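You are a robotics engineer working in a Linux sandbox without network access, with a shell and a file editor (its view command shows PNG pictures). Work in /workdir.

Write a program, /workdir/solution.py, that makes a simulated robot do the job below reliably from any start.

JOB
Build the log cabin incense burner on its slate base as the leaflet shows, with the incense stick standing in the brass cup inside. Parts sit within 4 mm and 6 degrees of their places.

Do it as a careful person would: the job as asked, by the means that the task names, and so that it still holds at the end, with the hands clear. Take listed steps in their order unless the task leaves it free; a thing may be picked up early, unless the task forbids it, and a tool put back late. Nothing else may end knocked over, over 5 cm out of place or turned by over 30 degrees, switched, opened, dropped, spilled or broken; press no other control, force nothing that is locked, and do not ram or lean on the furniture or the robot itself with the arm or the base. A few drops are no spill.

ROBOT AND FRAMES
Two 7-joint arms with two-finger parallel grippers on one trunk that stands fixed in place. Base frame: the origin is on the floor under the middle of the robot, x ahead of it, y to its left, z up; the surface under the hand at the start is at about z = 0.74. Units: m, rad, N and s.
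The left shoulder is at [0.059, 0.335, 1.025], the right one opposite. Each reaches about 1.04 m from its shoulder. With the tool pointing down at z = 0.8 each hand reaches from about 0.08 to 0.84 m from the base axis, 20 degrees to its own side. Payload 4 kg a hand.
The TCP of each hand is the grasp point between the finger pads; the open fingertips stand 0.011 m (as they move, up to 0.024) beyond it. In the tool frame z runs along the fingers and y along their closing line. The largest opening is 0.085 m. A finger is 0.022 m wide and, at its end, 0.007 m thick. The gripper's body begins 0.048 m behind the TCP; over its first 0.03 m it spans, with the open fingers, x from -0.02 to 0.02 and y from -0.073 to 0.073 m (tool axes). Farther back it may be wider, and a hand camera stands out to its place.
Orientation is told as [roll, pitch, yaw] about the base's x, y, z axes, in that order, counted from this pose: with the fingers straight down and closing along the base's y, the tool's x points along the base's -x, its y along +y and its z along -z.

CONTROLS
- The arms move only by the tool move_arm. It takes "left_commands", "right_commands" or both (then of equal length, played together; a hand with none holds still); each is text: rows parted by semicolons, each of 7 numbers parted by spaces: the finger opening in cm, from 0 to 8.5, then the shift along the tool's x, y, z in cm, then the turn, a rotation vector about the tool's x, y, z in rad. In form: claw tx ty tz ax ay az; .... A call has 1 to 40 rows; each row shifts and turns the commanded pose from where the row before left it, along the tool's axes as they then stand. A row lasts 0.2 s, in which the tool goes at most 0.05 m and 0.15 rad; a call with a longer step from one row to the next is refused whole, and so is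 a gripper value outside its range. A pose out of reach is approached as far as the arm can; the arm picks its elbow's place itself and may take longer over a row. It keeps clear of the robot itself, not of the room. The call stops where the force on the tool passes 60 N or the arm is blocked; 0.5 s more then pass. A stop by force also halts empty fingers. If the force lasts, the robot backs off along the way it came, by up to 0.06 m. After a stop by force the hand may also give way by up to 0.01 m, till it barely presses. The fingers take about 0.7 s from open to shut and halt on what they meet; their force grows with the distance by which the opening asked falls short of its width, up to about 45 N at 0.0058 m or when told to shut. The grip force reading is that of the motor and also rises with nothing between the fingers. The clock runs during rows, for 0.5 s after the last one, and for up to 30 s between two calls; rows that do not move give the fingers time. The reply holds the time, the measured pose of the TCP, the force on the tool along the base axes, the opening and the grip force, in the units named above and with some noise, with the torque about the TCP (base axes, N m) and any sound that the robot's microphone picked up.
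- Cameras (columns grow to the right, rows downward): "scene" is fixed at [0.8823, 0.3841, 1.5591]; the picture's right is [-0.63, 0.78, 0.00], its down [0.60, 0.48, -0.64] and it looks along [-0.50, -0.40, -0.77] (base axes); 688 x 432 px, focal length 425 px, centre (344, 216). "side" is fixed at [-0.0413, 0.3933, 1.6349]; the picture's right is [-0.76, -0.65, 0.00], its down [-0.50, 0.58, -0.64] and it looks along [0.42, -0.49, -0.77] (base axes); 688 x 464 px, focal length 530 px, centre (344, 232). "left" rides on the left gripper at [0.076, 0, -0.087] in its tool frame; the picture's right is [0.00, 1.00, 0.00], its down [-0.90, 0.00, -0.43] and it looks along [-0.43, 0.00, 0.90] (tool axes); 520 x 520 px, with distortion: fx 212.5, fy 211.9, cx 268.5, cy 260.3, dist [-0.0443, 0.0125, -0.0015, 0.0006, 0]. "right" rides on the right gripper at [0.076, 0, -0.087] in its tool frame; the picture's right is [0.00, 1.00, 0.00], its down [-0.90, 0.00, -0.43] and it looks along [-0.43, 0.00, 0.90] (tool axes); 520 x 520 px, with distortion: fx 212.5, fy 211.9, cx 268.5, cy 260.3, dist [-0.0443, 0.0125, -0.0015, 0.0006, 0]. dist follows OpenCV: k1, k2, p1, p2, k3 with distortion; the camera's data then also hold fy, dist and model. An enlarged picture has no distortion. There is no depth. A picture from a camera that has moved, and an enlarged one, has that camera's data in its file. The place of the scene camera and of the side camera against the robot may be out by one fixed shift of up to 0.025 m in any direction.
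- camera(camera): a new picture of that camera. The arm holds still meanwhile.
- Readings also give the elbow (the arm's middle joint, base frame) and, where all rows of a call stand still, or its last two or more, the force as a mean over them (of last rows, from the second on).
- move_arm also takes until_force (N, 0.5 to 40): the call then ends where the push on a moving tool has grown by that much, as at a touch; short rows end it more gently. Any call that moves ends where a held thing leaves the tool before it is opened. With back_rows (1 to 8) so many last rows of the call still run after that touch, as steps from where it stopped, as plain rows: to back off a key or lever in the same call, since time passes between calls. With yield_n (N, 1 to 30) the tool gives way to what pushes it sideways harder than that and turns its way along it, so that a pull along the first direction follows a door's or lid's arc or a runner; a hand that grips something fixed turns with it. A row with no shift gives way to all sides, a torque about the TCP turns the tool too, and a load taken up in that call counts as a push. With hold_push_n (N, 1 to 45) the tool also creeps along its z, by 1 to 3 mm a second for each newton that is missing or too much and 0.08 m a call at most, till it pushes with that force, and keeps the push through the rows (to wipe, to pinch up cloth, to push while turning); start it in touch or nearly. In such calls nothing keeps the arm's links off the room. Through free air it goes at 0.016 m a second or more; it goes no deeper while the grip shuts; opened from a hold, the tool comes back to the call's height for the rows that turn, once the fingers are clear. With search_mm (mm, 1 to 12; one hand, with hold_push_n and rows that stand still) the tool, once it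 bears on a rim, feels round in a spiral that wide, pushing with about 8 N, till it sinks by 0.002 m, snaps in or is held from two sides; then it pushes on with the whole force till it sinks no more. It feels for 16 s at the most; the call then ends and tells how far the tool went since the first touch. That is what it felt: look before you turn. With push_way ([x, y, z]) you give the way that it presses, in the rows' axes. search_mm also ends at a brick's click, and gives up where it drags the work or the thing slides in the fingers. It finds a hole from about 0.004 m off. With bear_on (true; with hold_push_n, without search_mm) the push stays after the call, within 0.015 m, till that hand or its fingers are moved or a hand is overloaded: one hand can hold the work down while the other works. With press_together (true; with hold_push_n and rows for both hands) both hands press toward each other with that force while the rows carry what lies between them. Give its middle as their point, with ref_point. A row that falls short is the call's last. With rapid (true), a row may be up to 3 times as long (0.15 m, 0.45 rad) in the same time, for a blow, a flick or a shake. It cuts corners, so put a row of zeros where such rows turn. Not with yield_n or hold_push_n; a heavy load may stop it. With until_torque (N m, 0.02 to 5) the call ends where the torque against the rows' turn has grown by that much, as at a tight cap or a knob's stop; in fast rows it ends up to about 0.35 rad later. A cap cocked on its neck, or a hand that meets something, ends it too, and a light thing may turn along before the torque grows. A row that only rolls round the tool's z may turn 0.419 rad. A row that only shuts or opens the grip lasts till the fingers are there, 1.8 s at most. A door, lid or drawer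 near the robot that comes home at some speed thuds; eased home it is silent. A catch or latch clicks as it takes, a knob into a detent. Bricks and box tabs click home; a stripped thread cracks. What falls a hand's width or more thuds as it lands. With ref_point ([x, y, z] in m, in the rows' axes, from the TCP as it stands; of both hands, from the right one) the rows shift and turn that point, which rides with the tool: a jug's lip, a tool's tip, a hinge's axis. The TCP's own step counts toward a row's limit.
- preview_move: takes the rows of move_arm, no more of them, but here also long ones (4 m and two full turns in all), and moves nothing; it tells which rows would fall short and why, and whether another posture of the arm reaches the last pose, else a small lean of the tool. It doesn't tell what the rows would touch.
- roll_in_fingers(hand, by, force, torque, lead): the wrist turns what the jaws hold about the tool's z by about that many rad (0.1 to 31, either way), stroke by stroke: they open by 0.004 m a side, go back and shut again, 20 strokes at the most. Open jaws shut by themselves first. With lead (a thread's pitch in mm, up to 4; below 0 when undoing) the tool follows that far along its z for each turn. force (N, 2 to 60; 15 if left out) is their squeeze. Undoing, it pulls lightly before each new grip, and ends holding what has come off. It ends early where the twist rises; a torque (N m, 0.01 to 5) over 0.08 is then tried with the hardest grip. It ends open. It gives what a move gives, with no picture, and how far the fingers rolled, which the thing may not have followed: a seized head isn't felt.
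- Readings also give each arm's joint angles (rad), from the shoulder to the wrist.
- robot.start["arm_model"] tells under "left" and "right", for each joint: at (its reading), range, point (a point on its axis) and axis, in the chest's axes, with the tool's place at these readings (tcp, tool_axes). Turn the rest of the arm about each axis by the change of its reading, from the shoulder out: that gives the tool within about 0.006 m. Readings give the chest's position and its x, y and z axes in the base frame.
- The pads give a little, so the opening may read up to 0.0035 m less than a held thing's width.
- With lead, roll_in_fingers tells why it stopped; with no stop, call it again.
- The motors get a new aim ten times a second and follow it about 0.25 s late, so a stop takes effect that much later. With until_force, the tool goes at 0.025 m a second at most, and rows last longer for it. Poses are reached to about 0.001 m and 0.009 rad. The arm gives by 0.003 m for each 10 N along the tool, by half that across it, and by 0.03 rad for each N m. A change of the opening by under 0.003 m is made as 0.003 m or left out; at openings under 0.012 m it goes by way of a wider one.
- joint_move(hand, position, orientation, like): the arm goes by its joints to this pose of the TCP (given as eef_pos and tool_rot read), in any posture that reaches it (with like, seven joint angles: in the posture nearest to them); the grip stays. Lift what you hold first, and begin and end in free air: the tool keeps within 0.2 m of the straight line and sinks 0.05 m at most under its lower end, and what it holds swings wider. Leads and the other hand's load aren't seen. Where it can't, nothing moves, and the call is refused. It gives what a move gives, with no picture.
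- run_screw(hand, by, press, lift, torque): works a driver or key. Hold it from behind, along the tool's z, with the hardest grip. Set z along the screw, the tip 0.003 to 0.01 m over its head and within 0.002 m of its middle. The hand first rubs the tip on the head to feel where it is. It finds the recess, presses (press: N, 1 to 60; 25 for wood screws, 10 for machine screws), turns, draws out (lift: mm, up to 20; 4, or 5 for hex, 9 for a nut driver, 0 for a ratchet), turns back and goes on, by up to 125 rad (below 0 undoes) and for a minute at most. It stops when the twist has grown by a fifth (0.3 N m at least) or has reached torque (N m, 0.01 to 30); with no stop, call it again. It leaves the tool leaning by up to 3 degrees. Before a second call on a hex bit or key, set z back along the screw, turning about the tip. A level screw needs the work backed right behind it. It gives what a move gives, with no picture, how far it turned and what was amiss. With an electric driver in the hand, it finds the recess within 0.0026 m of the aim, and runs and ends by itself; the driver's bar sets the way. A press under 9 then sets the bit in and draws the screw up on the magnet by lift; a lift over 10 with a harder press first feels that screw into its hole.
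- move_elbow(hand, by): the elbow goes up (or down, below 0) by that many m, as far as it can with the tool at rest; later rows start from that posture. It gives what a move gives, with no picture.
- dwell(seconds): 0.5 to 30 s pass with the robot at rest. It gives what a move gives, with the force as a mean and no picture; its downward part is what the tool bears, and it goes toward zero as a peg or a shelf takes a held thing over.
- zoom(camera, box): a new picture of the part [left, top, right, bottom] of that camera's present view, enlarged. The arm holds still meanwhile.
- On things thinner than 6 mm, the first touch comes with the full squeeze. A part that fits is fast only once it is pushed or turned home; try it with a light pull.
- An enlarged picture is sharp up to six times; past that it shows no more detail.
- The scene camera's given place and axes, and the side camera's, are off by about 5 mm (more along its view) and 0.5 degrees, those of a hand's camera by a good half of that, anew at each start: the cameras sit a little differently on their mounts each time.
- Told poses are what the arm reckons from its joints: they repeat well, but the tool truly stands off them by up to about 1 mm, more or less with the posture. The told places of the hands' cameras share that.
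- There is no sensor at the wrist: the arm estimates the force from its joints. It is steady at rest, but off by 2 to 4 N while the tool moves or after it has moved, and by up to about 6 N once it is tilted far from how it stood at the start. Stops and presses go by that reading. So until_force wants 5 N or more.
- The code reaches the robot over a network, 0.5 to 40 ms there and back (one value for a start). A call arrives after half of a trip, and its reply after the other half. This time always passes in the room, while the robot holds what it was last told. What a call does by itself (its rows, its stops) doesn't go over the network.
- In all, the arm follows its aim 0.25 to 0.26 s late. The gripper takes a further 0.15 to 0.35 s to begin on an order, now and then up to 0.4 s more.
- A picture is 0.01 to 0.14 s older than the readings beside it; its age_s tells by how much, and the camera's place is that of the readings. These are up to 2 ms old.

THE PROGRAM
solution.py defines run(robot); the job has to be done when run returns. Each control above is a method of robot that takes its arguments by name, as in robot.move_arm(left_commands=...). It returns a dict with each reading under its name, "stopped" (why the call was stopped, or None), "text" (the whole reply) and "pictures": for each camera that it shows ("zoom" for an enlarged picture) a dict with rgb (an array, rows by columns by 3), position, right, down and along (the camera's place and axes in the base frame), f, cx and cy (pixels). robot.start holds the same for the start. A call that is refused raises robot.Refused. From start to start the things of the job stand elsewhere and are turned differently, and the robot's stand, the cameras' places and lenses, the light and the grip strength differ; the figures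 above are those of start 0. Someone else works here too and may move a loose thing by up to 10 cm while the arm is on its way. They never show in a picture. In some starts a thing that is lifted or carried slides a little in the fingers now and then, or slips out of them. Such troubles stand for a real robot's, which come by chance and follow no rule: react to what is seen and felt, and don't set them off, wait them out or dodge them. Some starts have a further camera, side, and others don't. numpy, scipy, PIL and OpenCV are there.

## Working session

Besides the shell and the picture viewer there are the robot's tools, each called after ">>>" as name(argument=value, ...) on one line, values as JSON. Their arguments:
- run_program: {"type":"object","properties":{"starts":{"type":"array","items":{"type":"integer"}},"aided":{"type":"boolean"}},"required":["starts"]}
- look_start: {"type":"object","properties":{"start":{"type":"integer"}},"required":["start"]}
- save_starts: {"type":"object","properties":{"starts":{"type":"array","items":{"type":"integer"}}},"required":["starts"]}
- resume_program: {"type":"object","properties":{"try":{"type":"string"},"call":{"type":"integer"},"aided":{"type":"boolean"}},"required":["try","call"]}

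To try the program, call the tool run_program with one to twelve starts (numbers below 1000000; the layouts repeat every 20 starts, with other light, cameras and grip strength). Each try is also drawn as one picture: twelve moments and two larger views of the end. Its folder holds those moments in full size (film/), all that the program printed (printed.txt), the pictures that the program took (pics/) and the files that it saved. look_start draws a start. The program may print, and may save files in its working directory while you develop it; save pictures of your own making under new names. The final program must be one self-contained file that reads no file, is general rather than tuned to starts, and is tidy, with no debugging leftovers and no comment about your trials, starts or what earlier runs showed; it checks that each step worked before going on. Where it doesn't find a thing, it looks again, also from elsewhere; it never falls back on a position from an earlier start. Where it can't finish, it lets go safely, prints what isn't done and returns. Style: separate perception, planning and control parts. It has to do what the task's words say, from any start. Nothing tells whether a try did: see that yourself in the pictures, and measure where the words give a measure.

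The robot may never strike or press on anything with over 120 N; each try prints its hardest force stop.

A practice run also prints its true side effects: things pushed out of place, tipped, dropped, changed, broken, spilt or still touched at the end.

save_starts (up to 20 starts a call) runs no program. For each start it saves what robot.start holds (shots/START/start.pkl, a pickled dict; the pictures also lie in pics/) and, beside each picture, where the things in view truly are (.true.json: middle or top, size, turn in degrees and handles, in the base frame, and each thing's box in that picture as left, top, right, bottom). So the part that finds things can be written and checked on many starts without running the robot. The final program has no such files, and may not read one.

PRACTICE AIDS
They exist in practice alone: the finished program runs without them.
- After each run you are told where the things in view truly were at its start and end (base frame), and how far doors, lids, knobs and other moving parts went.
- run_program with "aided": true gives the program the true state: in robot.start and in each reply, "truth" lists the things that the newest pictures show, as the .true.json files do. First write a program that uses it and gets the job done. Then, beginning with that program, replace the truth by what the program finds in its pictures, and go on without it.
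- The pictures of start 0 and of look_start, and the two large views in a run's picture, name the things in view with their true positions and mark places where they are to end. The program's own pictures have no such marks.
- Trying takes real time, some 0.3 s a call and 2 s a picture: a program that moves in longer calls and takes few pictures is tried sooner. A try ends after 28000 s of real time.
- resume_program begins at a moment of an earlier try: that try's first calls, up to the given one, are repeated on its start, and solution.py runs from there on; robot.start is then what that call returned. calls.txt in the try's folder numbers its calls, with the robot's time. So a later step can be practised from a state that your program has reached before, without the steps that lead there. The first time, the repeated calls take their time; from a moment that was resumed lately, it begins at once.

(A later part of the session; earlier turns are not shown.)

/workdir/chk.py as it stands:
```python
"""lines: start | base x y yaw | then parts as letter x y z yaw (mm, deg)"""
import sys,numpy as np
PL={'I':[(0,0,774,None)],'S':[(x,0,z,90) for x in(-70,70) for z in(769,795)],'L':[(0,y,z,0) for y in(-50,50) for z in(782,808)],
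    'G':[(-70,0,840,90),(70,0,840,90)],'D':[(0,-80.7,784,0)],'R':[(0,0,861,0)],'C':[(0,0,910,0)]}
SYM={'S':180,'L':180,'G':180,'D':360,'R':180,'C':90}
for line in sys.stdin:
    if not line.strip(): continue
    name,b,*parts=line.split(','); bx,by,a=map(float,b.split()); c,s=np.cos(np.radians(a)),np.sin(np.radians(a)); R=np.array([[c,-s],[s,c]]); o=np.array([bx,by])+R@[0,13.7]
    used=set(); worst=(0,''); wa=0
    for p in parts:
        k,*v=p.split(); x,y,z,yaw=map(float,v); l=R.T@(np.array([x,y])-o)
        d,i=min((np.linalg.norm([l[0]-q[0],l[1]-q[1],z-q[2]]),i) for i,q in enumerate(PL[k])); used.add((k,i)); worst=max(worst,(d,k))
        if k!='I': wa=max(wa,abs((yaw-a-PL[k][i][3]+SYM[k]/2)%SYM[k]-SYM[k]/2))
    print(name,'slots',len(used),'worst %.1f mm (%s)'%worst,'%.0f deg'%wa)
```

>>> run_program(starts=[192,193,194,195,196,197,198,199,200,201,202,203])

```text
start 192: the program ran to its end; ended at 428 s after 298 calls; force stops 0; side effects: none; picture: runs/038_start192/film.png
truly, at the start (base frame, m): slate base middle [0.464, -0.085, 0.754], turned -94.0 degrees; incense stick middle [0.282, -0.14, 0.755], turned 93.0 degrees; short notched log middle [0.334, -0.237, 0.753], turned 2.0 degrees; long notched log middle [0.269, 0.218, 0.753], turned -95.0 degrees; short notched log middle [0.329, -0.309, 0.753], turned -167.0 degrees; long notched log middle [0.336, 0.235, 0.753], turned -97.0 degrees; short notched log middle [0.401, -0.51, 0.753], turned 95.0 degrees; long notched log middle [0.392, 0.19, 0.753], turned -90.0 degrees; short notched log middle [0.307, -0.527, 0.753], turned -74.0 degrees; long notched log middle [0.529, 0.2, 0.753], turned -148.0 degrees; cabin gable middle [0.633, -0.036, 0.772], turned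 92.0 degrees; cabin gable middle [0.787, 0.228, 0.772], turned 78.0 degrees; cabin doorway middle [0.312, 0.068, 0.768], turned -86.0 degrees; cabin roof middle [0.54, -0.365, 0.786], turned -89.0 degrees; stone chimney middle [0.292, -0.022, 0.757], turned 30.0 degrees; log cabin leaflet middle [0.781, -0.129, 0.873], turned -94.0 degrees
truly, at the end (base frame, m): slate base middle [0.464, -0.085, 0.754], turned -94.0 degrees; incense stick middle [0.478, -0.086, 0.774], turned 134.0 degrees; short notched log middle [0.482, -0.016, 0.769], turned -4.0 degrees; long notched log middle [0.528, -0.09, 0.782], turned -94.0 degrees; short notched log middle [0.483, -0.016, 0.795], turned 176.0 degrees; long notched log middle [0.427, -0.083, 0.808], turned -94.0 degrees; short notched log middle [0.473, -0.156, 0.769], turned 176.0 degrees; long notched log middle [0.427, -0.083, 0.782], turned -94.0 degrees; short notched log middle [0.473, -0.156, 0.795], turned -4.0 degrees; long notched log middle [0.527, -0.089, 0.808], turned -94.0 degrees; cabin gable middle [0.483, -0.016, 0.84], turned -4.0 degrees; cabin gable middle [0.472, -0.156, 0.84], turned -4.0 degrees; cabin doorway middle [0.397, -0.081, 0.784], turned -94.0 degrees; cabin roof middle [0.477, -0.087, 0.861], turned -94.0 degrees; stone chimney middle [0.477, -0.087, 0.91], turned -4.0 degrees
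the cabin is built

start 193: the program ran to its end; ended at 438 s after 298 calls; force stops 0; side effects: none; picture: runs/038_start193/film.png
truly, at the start (base frame, m): slate base middle [0.472, 0.05, 0.754], turned -90.0 degrees; incense stick middle [0.334, -0.262, 0.755], turned 76.0 degrees; short notched log middle [0.318, 0.038, 0.753], turned 104.0 degrees; long notched log middle [0.278, 0.344, 0.753], turned -76.0 degrees; short notched log middle [0.315, -0.212, 0.753], turned 3.0 degrees; long notched log middle [0.353, 0.324, 0.753], turned -94.0 degrees; short notched log middle [0.551, -0.132, 0.753], turned -153.0 degrees; long notched log middle [0.404, 0.334, 0.753], turned -92.0 degrees; short notched log middle [0.414, -0.402, 0.753], turned -34.0 degrees; long notched log middle [0.657, 0.358, 0.753], turned 67.0 degrees; cabin gable middle [0.506, 0.422, 0.772], turned 77.0 degrees; cabin gable middle [0.628, 0.06, 0.772], turned 91.0 degrees; cabin doorway middle [0.565, 0.275, 0.768], turned -74.0 degrees; cabin roof middle [0.624, -0.335, 0.786], turned 112.0 degrees; stone chimney middle [0.296, 0.182, 0.757], turned 42.0 degrees; log cabin leaflet middle [0.79, 0.028, 0.873], turned -86.0 degrees
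truly, at the end (base frame, m): slate base middle [0.472, 0.05, 0.754], turned -90.0 degrees; incense stick middle [0.486, 0.05, 0.774], turned 114.0 degrees; short notched log middle [0.485, -0.02, 0.795], turned 0.0 degrees; long notched log middle [0.536, 0.05, 0.808], turned -90.0 degrees; short notched log middle [0.485, 0.12, 0.769], turned 0.0 degrees; long notched log middle [0.435, 0.05, 0.808], turned -90.0 degrees; short notched log middle [0.485, -0.02, 0.769], turned -180.0 degrees; long notched log middle [0.435, 0.05, 0.782], turned -90.0 degrees; short notched log middle [0.486, 0.12, 0.795], turned 0.0 degrees; long notched log middle [0.536, 0.049, 0.782], turned 90.0 degrees; cabin gable middle [0.486, -0.02, 0.84], turned 0.0 degrees; cabin gable middle [0.485, 0.12, 0.84], turned 0.0 degrees; cabin doorway middle [0.405, 0.051, 0.784], turned -90.0 degrees; cabin roof middle [0.486, 0.05, 0.861], turned 90.0 degrees; stone chimney middle [0.486, 0.05, 0.91], turned 0.0 degrees
the cabin is built

start 194: the program ran to its end; ended at 509 s after 328 calls; force stops 0; side effects: none; picture: runs/038_start194/film.png
truly, at the start (base frame, m): slate base middle [0.524, 0.038, 0.754], turned -89.0 degrees; incense stick middle [0.691, 0.092, 0.755], turned 12.0 degrees; short notched log middle [0.601, -0.391, 0.753], turned 90.0 degrees; long notched log middle [0.342, 0.254, 0.753], turned -84.0 degrees; short notched log middle [0.456, -0.209, 0.753], turned 8.0 degrees; long notched log middle [0.601, 0.435, 0.753], turned 87.0 degrees; short notched log middle [0.384, -0.409, 0.753], turned -111.0 degrees; long notched log middle [0.415, 0.318, 0.753], turned -95.0 degrees; short notched log middle [0.496, -0.124,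 0.753], turned -167.0 degrees; long notched log middle [0.517, 0.387, 0.753], turned 106.0 degrees; cabin gable middle [0.705, 0.277, 0.772], turned 80.0 degrees; cabin gable middle [0.648, 0.315, 0.772], turned -90.0 degrees; cabin doorway middle [0.356, -0.085, 0.768], turned 81.0 degrees; cabin roof middle [0.725, -0.284, 0.786], turned -93.0 degrees; stone chimney middle [0.328, 0.028, 0.757], turned -17.0 degrees
truly, at the end (base frame, m): slate base middle [0.524, 0.038, 0.754], turned -89.0 degrees; incense stick middle [0.538, 0.038, 0.774], turned 9.0 degrees; short notched log middle [0.537, 0.108, 0.795], turned -180.0 degrees; long notched log middle [0.488, 0.038, 0.808], turned -90.0 degrees; short notched log middle [0.537, 0.109, 0.769], turned 0.0 degrees; long notched log middle [0.488, 0.038, 0.782], turned 91.0 degrees; short notched log middle [0.538, -0.032, 0.795], turned 180.0 degrees; long notched log middle [0.588, 0.038, 0.808], turned -90.0 degrees; short notched log middle [0.538, -0.031, 0.769], turned -179.0 degrees; long notched log middle [0.587, 0.039, 0.782], turned 90.0 degrees; cabin gable middle [0.538, -0.032, 0.84], turned 1.0 degrees; cabin gable middle [0.537, 0.108, 0.84], turned -180.0 degrees; cabin doorway middle [0.457, 0.038, 0.784], turned -90.0 degrees; cabin roof middle [0.537, 0.039, 0.861], turned -90.0 degrees; stone chimney middle [0.538, 0.039, 0.91], turned 0.0 degrees
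the long log slipped out of the fingers; looking again
the cabin is built

start 195: the program ran to its end; ended at 466 s after 300 calls; force stops 0; side effects: none; picture: runs/038_start195/film.png
truly, at the start (base frame, m): slate base middle [0.53, -0.046, 0.754], turned 179.0 degrees; incense stick middle [0.31, -0.037, 0.755], turned 82.0 degrees; short notched log middle [0.524, -0.239, 0.753], turned -166.0 degrees; long notched log middle [0.28, 0.23, 0.753], turned -90.0 degrees; short notched log middle [0.337, -0.324, 0.753], turned 1.0 degrees; long notched log middle [0.229, 0.229, 0.753], turned 90.0 degrees; short notched log middle [0.316, -0.368, 0.753], turned 0.0 degrees; long notched log middle [0.402, 0.183, 0.753], turned -94.0 degrees; short notched log middle [0.445, -0.491, 0.753], turned 67.0 degrees; long notched log middle [0.345, 0.256, 0.753], turned 93.0 degrees; cabin gable middle [0.465, 0.214, 0.772], turned 84.0 degrees; cabin gable middle [0.611, 0.267, 0.772], turned 39.0 degrees; cabin doorway middle [0.29, -0.186, 0.768], turned -35.0 degrees; cabin roof middle [0.648, -0.382, 0.786], turned -1.0 degrees; stone chimney middle [0.341, -0.121, 0.757], turned 126.0 degrees; log cabin leaflet middle [0.78, -0.056, 0.873], turned -85.0 degrees
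truly, at the end (base frame, m): slate base middle [0.53, -0.046, 0.754], turned 179.0 degrees; incense stick middle [0.53, -0.059, 0.774], turned 132.0 degrees; short notched log middle [0.6, -0.061, 0.769], turned -91.0 degrees; long notched log middle [0.531, -0.009, 0.808], turned 179.0 degrees; short notched log middle [0.601, -0.06, 0.795], turned 89.0 degrees; long notched log middle [0.53, -0.109, 0.808], turned -1.0 degrees; short notched log middle [0.46, -0.057, 0.795], turned 89.0 degrees; long notched log middle [0.531, -0.009, 0.782], turned 178.0 degrees; short notched log middle [0.46, -0.057, 0.769], turned 88.0 degrees; long notched log middle [0.53, -0.109, 0.782], turned -1.0 degrees; cabin gable middle [0.46, -0.058, 0.84], turned 89.0 degrees; cabin gable middle [0.6, -0.061, 0.84], turned 89.0 degrees; cabin doorway middle [0.532, 0.021, 0.784], turned 179.0 degrees; cabin roof middle [0.53, -0.059, 0.861], turned -1.0 degrees; stone chimney middle [0.53, -0.059, 0.91], turned 179.0 degrees
the cabin is built

start 196: the program ran to its end; ended at 659 s after 399 calls; force stops 0; side effects: none; picture: runs/038_start196/film.png
truly, at the start (base frame, m): slate base middle [0.622, 0.061, 0.754], turned -15.0 degrees; incense stick middle [0.441, 0.03, 0.755], turned 81.0 degrees; short notched log middle [0.472, -0.129, 0.753], turned 1.0 degrees; long notched log middle [0.423, 0.239, 0.753], turned -103.0 degrees; short notched log middle [0.477, -0.244, 0.753], turned 13.0 degrees; long notched log middle [0.502, 0.324, 0.753], turned -85.0 degrees; short notched log middle [0.446, -0.306, 0.753], turned -178.0 degrees; long notched log middle [0.559, 0.308, 0.753], turned -89.0 degrees; short notched log middle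 [0.515, -0.426, 0.753], turned -24.0 degrees; long notched log middle [0.652, 0.388, 0.753], turned 82.0 degrees; cabin gable middle [0.712, 0.313, 0.772], turned -93.0 degrees; cabin gable middle [0.822, 0.407, 0.772], turned -19.0 degrees; cabin doorway middle [0.424, -0.074, 0.768], turned -160.0 degrees; cabin roof middle [0.688, -0.211, 0.786], turned -81.0 degrees; stone chimney middle [0.417, 0.096, 0.757], turned -34.0 degrees
truly, at the end (base frame, m): slate base middle [0.622, 0.061, 0.754], turned -15.0 degrees; incense stick middle [0.626, 0.074, 0.774], turned 90.0 degrees; short notched log middle [0.558, 0.092, 0.769], turned 75.0 degrees; long notched log middle [0.639, 0.122, 0.808], turned 165.0 degrees; short notched log middle [0.694, 0.056, 0.769], turned 75.0 degrees; long notched log middle [0.613, 0.025, 0.808], turned 165.0 degrees; short notched log middle [0.558, 0.092, 0.795], turned -105.0 degrees; long notched log middle [0.613, 0.026, 0.782], turned 165.0 degrees; short notched log middle [0.693, 0.055, 0.795], turned -105.0 degrees; long notched log middle [0.639, 0.122, 0.782], turned -15.0 degrees; cabin gable middle [0.558, 0.092, 0.84], turned -105.0 degrees; cabin gable middle [0.693, 0.056, 0.84], turned -105.0 degrees; cabin doorway middle [0.605, -0.004, 0.784], turned -15.0 degrees; cabin roof middle [0.626, 0.074, 0.861], turned 165.0 degrees; stone chimney middle [0.625, 0.074, 0.91], turned -15.0 degrees
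the short log slipped out of the fingers; looking again
the doorway is not where it was; looking again
the gable slipped out of the fingers; looking again
the cabin is built

start 197: the program ran to its end; ended at 443 s after 299 calls; force stops 0; side effects: none; picture: runs/038_start197/film.png
truly, at the start (base frame, m): slate base middle [0.524, -0.015, 0.754], turned 152.0 degrees; incense stick middle [0.3, -0.021, 0.755], turned -75.0 degrees; short notched log middle [0.376, -0.208, 0.753], turned 0.0 degrees; long notched log middle [0.306, 0.217, 0.753], turned -90.0 degrees; short notched log middle [0.373, -0.263, 0.753], turned 169.0 degrees; long notched log middle [0.385, 0.302, 0.753], turned -79.0 degrees; short notched log middle [0.496, -0.345, 0.753], turned 82.0 degrees; long notched log middle [0.457, 0.399, 0.753], turned 84.0 degrees; short notched log middle [0.391, -0.392, 0.753], turned -95.0 degrees; long notched log middle [0.518, 0.351, 0.753], turned 93.0 degrees; cabin gable middle [0.604, 0.222, 0.772], turned -68.0 degrees; cabin gable middle [0.763, 0.343, 0.772], turned 16.0 degrees; cabin doorway middle [0.316, -0.097, 0.768], turned -60.0 degrees; cabin roof middle [0.701, -0.37, 0.786], turned -166.0 degrees; stone chimney middle [0.489, 0.203, 0.757], turned -48.0 degrees; log cabin leaflet middle [0.801, 0.053, 0.873], turned -89.0 degrees
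truly, at the end (base frame, m): slate base middle [0.524, -0.015, 0.754], turned 152.0 degrees; incense stick middle [0.519, -0.028, 0.774], turned -42.0 degrees; short notched log middle [0.58, -0.06, 0.769], turned 62.0 degrees; long notched log middle [0.495, -0.072, 0.808], turned 152.0 degrees; short notched log middle [0.456, 0.005, 0.769], turned -118.0 degrees; long notched log middle [0.542, 0.017, 0.808], turned -28.0 degrees; short notched log middle [0.58, -0.06, 0.795], turned 62.0 degrees; long notched log middle [0.542, 0.016, 0.782], turned -28.0 degrees; short notched log middle [0.456, 0.005, 0.795], turned -118.0 degrees; long notched log middle [0.495, -0.072, 0.782], turned -28.0 degrees; cabin gable middle [0.456, 0.004, 0.84], turned -118.0 degrees; cabin gable middle [0.58, -0.06, 0.84], turned 62.0 degrees; cabin doorway middle [0.556, 0.044, 0.784], turned 152.0 degrees; cabin roof middle [0.518, -0.028, 0.861], turned 153.0 degrees; stone chimney middle [0.518, -0.028, 0.91], turned -27.0 degrees
the cabin is built

start 198: the program ran to its end; ended at 438 s after 298 calls; force stops 0; side effects: none; picture: runs/038_start198/film.png
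truly, at the start (base frame, m): slate base middle [0.471, 0.0, 0.754], turned -90.0 degrees; incense stick middle [0.602, -0.133, 0.755], turned 133.0 degrees; short notched log middle [0.264, -0.133, 0.753], turned 79.0 degrees; long notched log middle [0.282, 0.286, 0.753], turned 95.0 degrees; short notched log middle [0.346, -0.253, 0.753], turned 178.0 degrees; long notched log middle [0.342, 0.3, 0.753], turned -83.0 degrees; short notched log middle [0.467, -0.189, 0.753], turned 14.0 degrees; long notched log middle [0.404, 0.228, 0.753], turned -93.0 degrees; short notched log middle [0.358, -0.415, 0.753], turned -133.0 degrees; long notched log middle [0.498, 0.232, 0.753], turned -76.0 degrees; cabin gable middle [0.596, 0.209, 0.772], turned 106.0 degrees; cabin gable middle [0.718, 0.243, 0.772], turned 62.0 degrees; cabin doorway middle [0.284, 0.056, 0.768], turned -40.0 degrees; cabin roof middle [0.553, -0.428, 0.786], turned 99.0 degrees; stone chimney middle [0.271, -0.019, 0.757], turned -11.0 degrees; log cabin leaflet middle [0.782, -0.077, 0.873], turned -85.0 degrees
truly, at the end (base frame, m): slate base middle [0.472, 0.0, 0.754], turned -90.0 degrees; incense stick middle [0.485, -0.001, 0.774], turned 145.0 degrees; short notched log middle [0.485, 0.069, 0.769], turned 180.0 degrees; long notched log middle [0.435, -0.001, 0.808], turned 90.0 degrees; short notched log middle [0.485, -0.071, 0.795], turned -180.0 degrees; long notched log middle [0.536, 0.0, 0.808], turned -90.0 degrees; short notched log middle [0.485, -0.071, 0.769], turned 0.0 degrees; long notched log middle [0.435, -0.001, 0.782], turned -90.0 degrees; short notched log middle [0.485, 0.07, 0.795], turned 0.0 degrees; long notched log middle [0.536, -0.001,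 0.782], turned -90.0 degrees; cabin gable middle [0.486, 0.069, 0.84], turned 0.0 degrees; cabin gable middle [0.486, -0.071, 0.84], turned 0.0 degrees; cabin doorway middle [0.405, -0.001, 0.784], turned -89.0 degrees; cabin roof middle [0.486, 0.0, 0.861], turned 90.0 degrees; stone chimney middle [0.486, 0.0, 0.91], turned 0.0 degrees
the cabin is built

start 199: the program ran to its end; ended at 444 s after 301 calls; force stops 0; side effects: none; picture: runs/038_start199/film.png
truly, at the start (base frame, m): slate base middle [0.605, -0.035, 0.754], turned -92.0 degrees; incense stick middle [0.447, -0.074, 0.755], turned 63.0 degrees; short notched log middle [0.417, -0.194, 0.753], turned -1.0 degrees; long notched log middle [0.372, 0.297, 0.753], turned -94.0 degrees; short notched log middle [0.435, -0.26, 0.753], turned -9.0 degrees; long notched log middle [0.444, 0.334, 0.753], turned -100.0 degrees; short notched log middle [0.479, -0.336, 0.753], turned 16.0 degrees; long notched log middle [0.523, 0.281, 0.753], turned -91.0 degrees; short notched log middle [0.543, -0.504, 0.753], turned -142.0 degrees; long notched log middle [0.566, 0.28, 0.753], turned -90.0 degrees; cabin gable middle [0.744, 0.184, 0.772], turned 66.0 degrees; cabin gable middle [0.683, 0.336, 0.772], turned 4.0 degrees; cabin doorway middle [0.428, 0.136, 0.768], turned -33.0 degrees; cabin roof middle [0.692, -0.288, 0.786], turned -89.0 degrees; stone chimney middle [0.447, 0.068, 0.757], turned 31.0 degrees
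truly, at the end (base frame, m): slate base middle [0.605, -0.035, 0.754], turned -92.0 degrees; incense stick middle [0.619, -0.035, 0.774], turned 95.0 degrees; short notched log middle [0.623, 0.035, 0.769], turned -3.0 degrees; long notched log middle [0.67, -0.038, 0.782], turned 87.0 degrees; short notched log middle [0.623, 0.035, 0.795], turned -3.0 degrees; long notched log middle [0.57, -0.033, 0.782], turned -93.0 degrees; short notched log middle [0.616, -0.105, 0.769], turned -3.0 degrees; long notched log middle [0.57, -0.033, 0.808], turned -92.0 degrees; short notched log middle [0.617, -0.105, 0.795], turned 177.0 degrees; long notched log middle [0.67, -0.037, 0.808], turned -92.0 degrees; cabin gable middle [0.617, -0.105, 0.84], turned -3.0 degrees; cabin gable middle [0.623, 0.035, 0.84], turned -3.0 degrees; cabin doorway middle [0.54, -0.032, 0.784], turned -92.0 degrees; cabin roof middle [0.62, -0.036, 0.861], turned -92.0 degrees; stone chimney middle [0.62, -0.036, 0.91], turned -2.0 degrees
the cabin is built

start 200: the program ran to its end; ended at 457 s after 307 calls; force stops 0; side effects: none; picture: runs/038_start200/film.png
truly, at the start (base frame, m): slate base middle [0.531, -0.054, 0.754], turned -95.0 degrees; incense stick middle [0.321, -0.001, 0.755], turned 43.0 degrees; short notched log middle [0.254, -0.284, 0.753], turned -74.0 degrees; long notched log middle [0.272, 0.312, 0.753], turned -79.0 degrees; short notched log middle [0.376, -0.32, 0.753], turned 35.0 degrees; long notched log middle [0.35, 0.298, 0.753], turned -84.0 degrees; short notched log middle [0.468, -0.514, 0.753], turned 17.0 degrees; long notched log middle [0.414, 0.238, 0.753], turned -91.0 degrees; short notched log middle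 [0.319, -0.121, 0.753], turned -2.0 degrees; long notched log middle [0.463, 0.228, 0.753], turned -93.0 degrees; cabin gable middle [0.535, 0.234, 0.772], turned -85.0 degrees; cabin gable middle [0.614, 0.242, 0.772], turned -103.0 degrees; cabin doorway middle [0.359, 0.109, 0.768], turned 119.0 degrees; cabin roof middle [0.572, -0.286, 0.786], turned -178.0 degrees; stone chimney middle [0.249, 0.051, 0.757], turned 133.0 degrees; log cabin leaflet middle [0.799, -0.04, 0.873], turned -90.0 degrees
truly, at the end (base frame, m): slate base middle [0.531, -0.054, 0.754], turned -95.0 degrees; incense stick middle [0.545, -0.055, 0.774], turned 67.0 degrees; short notched log middle [0.55, 0.014, 0.795], turned -5.0 degrees; long notched log middle [0.594, -0.059, 0.808], turned -95.0 degrees; short notched log middle [0.539, -0.125, 0.795], turned -5.0 degrees; long notched log middle [0.495, -0.051, 0.808], turned -95.0 degrees; short notched log middle [0.55, 0.014, 0.769], turned -4.0 degrees; long notched log middle [0.495, -0.051, 0.782], turned -95.0 degrees; short notched log middle [0.539, -0.126, 0.769], turned -5.0 degrees; long notched log middle [0.594, -0.06, 0.782], turned -95.0 degrees; cabin gable middle [0.55, 0.014, 0.84], turned 175.0 degrees; cabin gable middle [0.539, -0.125, 0.84], turned 175.0 degrees; cabin doorway middle [0.464, -0.049, 0.784], turned -94.0 degrees; cabin roof middle [0.544, -0.055, 0.861], turned -94.0 degrees; stone chimney middle [0.545, -0.055, 0.91], turned 86.0 degrees
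the cabin is built

start 201: the program ran to its end; ended at 440 s after 298 calls; force stops 0; side effects: none; picture: runs/038_start201/film.png
truly, at the start (base frame, m): slate base middle [0.594, 0.006, 0.754], turned -170.0 degrees; incense stick middle [0.675, -0.229, 0.755], turned -107.0 degrees; short notched log middle [0.511, -0.192, 0.753], turned -5.0 degrees; long notched log middle [0.426, 0.318, 0.753], turned -101.0 degrees; short notched log middle [0.39, -0.229, 0.753], turned 94.0 degrees; long notched log middle [0.492, 0.28, 0.753], turned -90.0 degrees; short notched log middle [0.53, -0.297, 0.753], turned 44.0 degrees; long notched log middle [0.55, 0.388, 0.753], turned -82.0 degrees; short notched log middle [0.497, -0.505, 0.753], turned 170.0 degrees; long notched log middle [0.63, 0.272, 0.753], turned -91.0 degrees; cabin gable middle [0.698, 0.235, 0.772], turned -97.0 degrees; cabin gable middle [0.82, 0.309, 0.772], turned -35.0 degrees; cabin doorway middle [0.56, 0.173, 0.768], turned -67.0 degrees; cabin roof middle [0.732, -0.381, 0.786], turned -107.0 degrees; stone chimney middle [0.418, -0.013, 0.757], turned -110.0 degrees; log cabin leaflet middle [0.86, -0.016, 0.873], turned -88.0 degrees
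truly, at the end (base frame, m): slate base middle [0.594, 0.006, 0.754], turned -170.0 degrees; incense stick middle [0.597, -0.007, 0.774], turned -87.0 degrees; short notched log middle [0.528, -0.019, 0.795], turned -80.0 degrees; long notched log middle [0.605, -0.056, 0.808], turned -170.0 degrees; short notched log middle [0.666, 0.004, 0.795], turned 100.0 degrees; long notched log middle [0.589, 0.042, 0.782], turned -170.0 degrees; short notched log middle [0.666, 0.005, 0.769], turned 100.0 degrees; long notched log middle [0.605, -0.056, 0.782], turned -170.0 degrees; short notched log middle [0.528, -0.019, 0.769], turned -80.0 degrees; long notched log middle [0.588, 0.042, 0.808], turned 10.0 degrees; cabin gable middle [0.527, -0.019, 0.84], turned -80.0 degrees; cabin gable middle [0.666, 0.005, 0.84], turned -80.0 degrees; cabin doorway middle [0.583, 0.072, 0.784], turned -170.0 degrees; cabin roof middle [0.597, -0.007, 0.861], turned -170.0 degrees; stone chimney middle [0.596, -0.007, 0.91], turned -170.0 degrees
the cabin is built

start 202: the program ran to its end; ended at 480 s after 309 calls; force stops 0; side effects: none; picture: runs/038_start202/film.png
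truly, at the start (base frame, m): slate base middle [0.502, 0.068, 0.754], turned 114.0 degrees; incense stick middle [0.566, -0.104, 0.755], turned 27.0 degrees; short notched log middle [0.35, -0.152, 0.753], turned 9.0 degrees; long notched log middle [0.275, 0.296, 0.753], turned -100.0 degrees; short notched log middle [0.313, -0.227, 0.753], turned -1.0 degrees; long notched log middle [0.338, 0.351, 0.753], turned -94.0 degrees; short notched log middle [0.34, -0.27, 0.753], turned 0.0 degrees; long notched log middle [0.399, 0.356, 0.753], turned -93.0 degrees; short notched log middle [0.303, -0.438, 0.753], turned 78.0 degrees; long notched log middle [0.46, 0.357, 0.753], turned -84.0 degrees; cabin gable middle [0.521, 0.347, 0.772], turned -89.0 degrees; cabin gable middle [0.581, 0.431, 0.772], turned -93.0 degrees; cabin doorway middle [0.271, 0.116, 0.768], turned -101.0 degrees; cabin roof middle [0.556, -0.284, 0.786], turned -103.0 degrees; stone chimney middle [0.315, -0.046, 0.757], turned -165.0 degrees; log cabin leaflet middle [0.8, 0.125, 0.873], turned -91.0 degrees
truly, at the end (base frame, m): slate base middle [0.502, 0.068, 0.754], turned 114.0 degrees; incense stick middle [0.491, 0.063, 0.774], turned 35.0 degrees; short notched log middle [0.52, -0.002, 0.769], turned 24.0 degrees; long notched log middle [0.445, 0.041, 0.782], turned -65.0 degrees; short notched log middle [0.519, -0.002, 0.795], turned 25.0 degrees; long notched log middle [0.537, 0.083, 0.808], turned -66.0 degrees; short notched log middle [0.462, 0.126, 0.795], turned 24.0 degrees; long notched log middle [0.536, 0.083, 0.782], turned 115.0 degrees; short notched log middle [0.462, 0.126, 0.769], turned 24.0 degrees; long notched log middle [0.445, 0.041, 0.808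], turned -66.0 degrees; cabin gable middle [0.521, -0.002, 0.84], turned -155.0 degrees; cabin gable middle [0.462, 0.126, 0.84], turned -156.0 degrees; cabin doorway middle [0.564, 0.095, 0.784], turned 114.0 degrees; cabin roof middle [0.491, 0.062, 0.861], turned -65.0 degrees; stone chimney middle [0.491, 0.063, 0.91], turned -155.0 degrees
the cabin is built

start 203: the program ran to its end; ended at 711 s after 420 calls; force stops 0; side effects: none; picture: runs/038_start203/film.png
truly, at the start (base frame, m): slate base middle [0.549, -0.084, 0.754], turned -98.0 degrees; incense stick middle [0.361, -0.149, 0.755], turned -35.0 degrees; short notched log middle [0.407, -0.507, 0.753], turned 99.0 degrees; long notched log middle [0.354, 0.155, 0.753], turned -87.0 degrees; short notched log middle [0.418, -0.286, 0.753], turned -7.0 degrees; long notched log middle [0.428, 0.172, 0.753], turned -92.0 degrees; short notched log middle [0.436, -0.37, 0.753], turned -11.0 degrees; long notched log middle [0.52, 0.228, 0.753], turned -88.0 degrees; short notched log middle [0.528, -0.541, 0.753], turned 150.0 degrees; long notched log middle [0.566, 0.23, 0.753], turned -90.0 degrees; cabin gable middle [0.806, 0.252, 0.772], turned 93.0 degrees; cabin gable middle [0.678, 0.229, 0.772], turned 160.0 degrees; cabin doorway middle [0.709, 0.055, 0.768], turned -54.0 degrees; cabin roof middle [0.64, -0.34, 0.786], turned -90.0 degrees; stone chimney middle [0.481, 0.079, 0.757], turned 170.0 degrees; log cabin leaflet middle [0.868, -0.077, 0.873], turned -86.0 degrees
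truly, at the end (base frame, m): slate base middle [0.549, -0.084, 0.754], turned -98.0 degrees; incense stick middle [0.562, -0.087, 0.774], turned 0.0 degrees; short notched log middle [0.573, -0.018, 0.769], turned 172.0 degrees; long notched log middle [0.513, -0.08, 0.782], turned -98.0 degrees; short notched log middle [0.573, -0.017, 0.795], turned -8.0 degrees; long notched log middle [0.613, -0.094, 0.782], turned -98.0 degrees; short notched log middle [0.553, -0.156, 0.795], turned -8.0 degrees; long notched log middle [0.514, -0.08, 0.808], turned -98.0 degrees; short notched log middle [0.553, -0.156, 0.769], turned 172.0 degrees; long notched log middle [0.613, -0.093, 0.808], turned -98.0 degrees; cabin gable middle [0.554, -0.156, 0.84], turned 172.0 degrees; cabin gable middle [0.573, -0.017, 0.84], turned 172.0 degrees; cabin doorway middle [0.484, -0.076, 0.784], turned -98.0 degrees; cabin roof middle [0.563, -0.086, 0.861], turned -98.0 degrees; stone chimney middle [0.563, -0.087, 0.91], turned 172.0 degrees
the short log slipped out of the fingers; looking again
the long log slipped out of the fingers; looking again
the cabin is built
```

```bash
cd /workdir && python chk.py <<'E'
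192,464 -85 -94,I 478 -86 774 0,S 482 -16 769 -4,L 528 -90 782 -94,S 483 -16 795 176,L 427 -83 808 -94,S 473 -156 769 176,L 427 -83 782 -94,S 473 -156 795 -4,L 527 -89 808 -94,G 483 -16 840 -4,G 472 -156 840 -4,D 397 -81 784 -94,R 477 -87 861 -94,C 477 -87 910 -4
193,472 50 -90,I 486 50 774 0,S 485 -20 795 0,L 536 50 808 -90,S 485 120 769 0,L 435 50 808 -90,S 485 -20 769 -180,L 435 50 782 -90,S 486 120 795 0,L 536 49 782 90,G 486 -20 840 0,G 485 120 840 0,D 405 51 784 -90,R 486 50 861 90,C 486 50 910 0
194,524 38 -89,I 538 38 774 0,S 537 108 795 -180,L 488 38 808 -90,S 537 109 769 0,L 488 38 782 91,S 538 -32 795 180,L 588 38 808 -90,S 538 -31 769 -179,L 587 39 782 90,G 538 -32 840 1,G 537 108 840 -180,D 457 38 784 -90,R 537 39 861 -90,C 538 39 910 0
195,530 -46 179,I 530 -59 774 0,S 600 -61 769 -91,L 531 -9 808 179,S 601 -60 795 89,L 530 -109 808 -1,S 460 -57 795 89,L 531 -9 782 178,S 460 -57 769 88,L 530 -109 782 -1,G 460 -58 840 89,G 600 -61 840 89,D 532 21 784 179,R 530 -59 861 -1,C 530 -59 910 179
196,622 61 -15,I 626 74 774 0,S 558 92 769 75,L 639 122 808 165,S 694 56 769 75,L 613 25 808 165,S 558 92 795 -105,L 613 26 782 165,S 693 55 795 -105,L 639 122 782 -15,G 558 92 840 -105,G 693 56 840 -105,D 605 -4 784 -15,R 626 74 861 165,C 625 74 910 -15
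197,524 -15 152,I 519 -28 774 0,S 580 -60 769 62,L 495 -72 808 152,S 456 5 769 -118,L 542 17 808 -28,S 580 -60 795 62,L 542 16 782 -28,S 456 5 795 -118,L 495 -72 782 -28,G 456 4 840 -118,G 580 -60 840 62,D 556 44 784 152,R 518 -28 861 153,C 518 -28 910 -27
198,472 0 -90,I 485 -1 774 0,S 485 69 769 180,L 435 -1 808 90,S 485 -71 795 -180,L 536 0 808 -90,S 485 -71 769 0,L 435 -1 782 -90,S 485 70 795 0,L 536 -1 782 -90,G 486 69 840 0,G 486 -71 840 0,D 405 -1 784 -89,R 486 0 861 90,C 486 0 910 0
199,605 -35 -92,I 619 -35 774 0,S 623 35 769 -3,L 670 -38 782 87,S 623 35 795 -3,L 570 -33 782 -93,S 616 -105 769 -3,L 570 -33 808 -92,S 617 -105 795 177,L 670 -37 808 -92,G 617 -105 840 -3,G 623 35 840 -3,D 540 -32 784 -92,R 620 -36 861 -92,C 620 -36 910 -2
200,531 -54 -95,I 545 -55 774 0,S 550 14 795 -5,L 594 -59 808 -95,S 539 -125 795 -5,L 495 -51 808 -95,S 550 14 769 -4,L 495 -51 782 -95,S 539 -126 769 -5,L 594 -60 782 -95,G 550 14 840 175,G 539 -125 840 175,D 464 -49 784 -94,R 544 -55 861 -94,C 545 -55 910 86
201,594 6 -170,I 597 -7 774 0,S 528 -19 795 -80,L 605 -56 808 -170,S 666 4 795 100,L 589 42 782 -170,S 666 5 769 100,L 605 -56 782 -170,S 528 -19 769 -80,L 588 42 808 10,G 527 -19 840 -80,G 666 5 840 -80,D 583 72 784 -170,R 597 -7 861 -170,C 596 -7 910 -170
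202,502 68 114,I 491 63 774 0,S 520 -2 769 24,L 445 41 782 -65,S 519 -2 795 25,L 537 83 808 -66,S 462 126 795 24,L 536 83 782 115,S 462 126 769 24,L 445 41 808 -66,G 521 -2 840 -155,G 462 126 840 -156,D 564 95 784 114,R 491 62 861 -65,C 491 63 910 -155
203,549 -84 -98,I 562 -87 774 0,S 573 -18 769 172,L 513 -80 782 -98,S 573 -17 795 -8,L 613 -94 782 -98,S 553 -156 795 -8,L 514 -80 808 -98,S 553 -156 769 172,L 613 -93 808 -98,G 554 -156 840 172,G 573 -17 840 172,D 484 -76 784 -98,R 563 -86 861 -98,C 563 -87 910 172
E
```

```text
192 slots 14 worst 1.2 mm (R) 0 deg
193 slots 14 worst 1.0 mm (L) 0 deg
194 slots 14 worst 1.2 mm (S) 1 deg
195 slots 14 worst 1.6 mm (S) 1 deg
196 slots 14 worst 1.1 mm (S) 0 deg
197 slots 14 worst 1.8 mm (G) 1 deg
198 slots 14 worst 1.2 mm (S) 1 deg
199 slots 14 worst 2.1 mm (D) 1 deg
200 slots 14 worst 1.2 mm (S) 1 deg
201 slots 14 worst 1.3 mm (L) 0 deg
202 slots 14 worst 3.1 mm (G) 1 deg
203 slots 14 worst 1.9 mm (D) 0 deg
```

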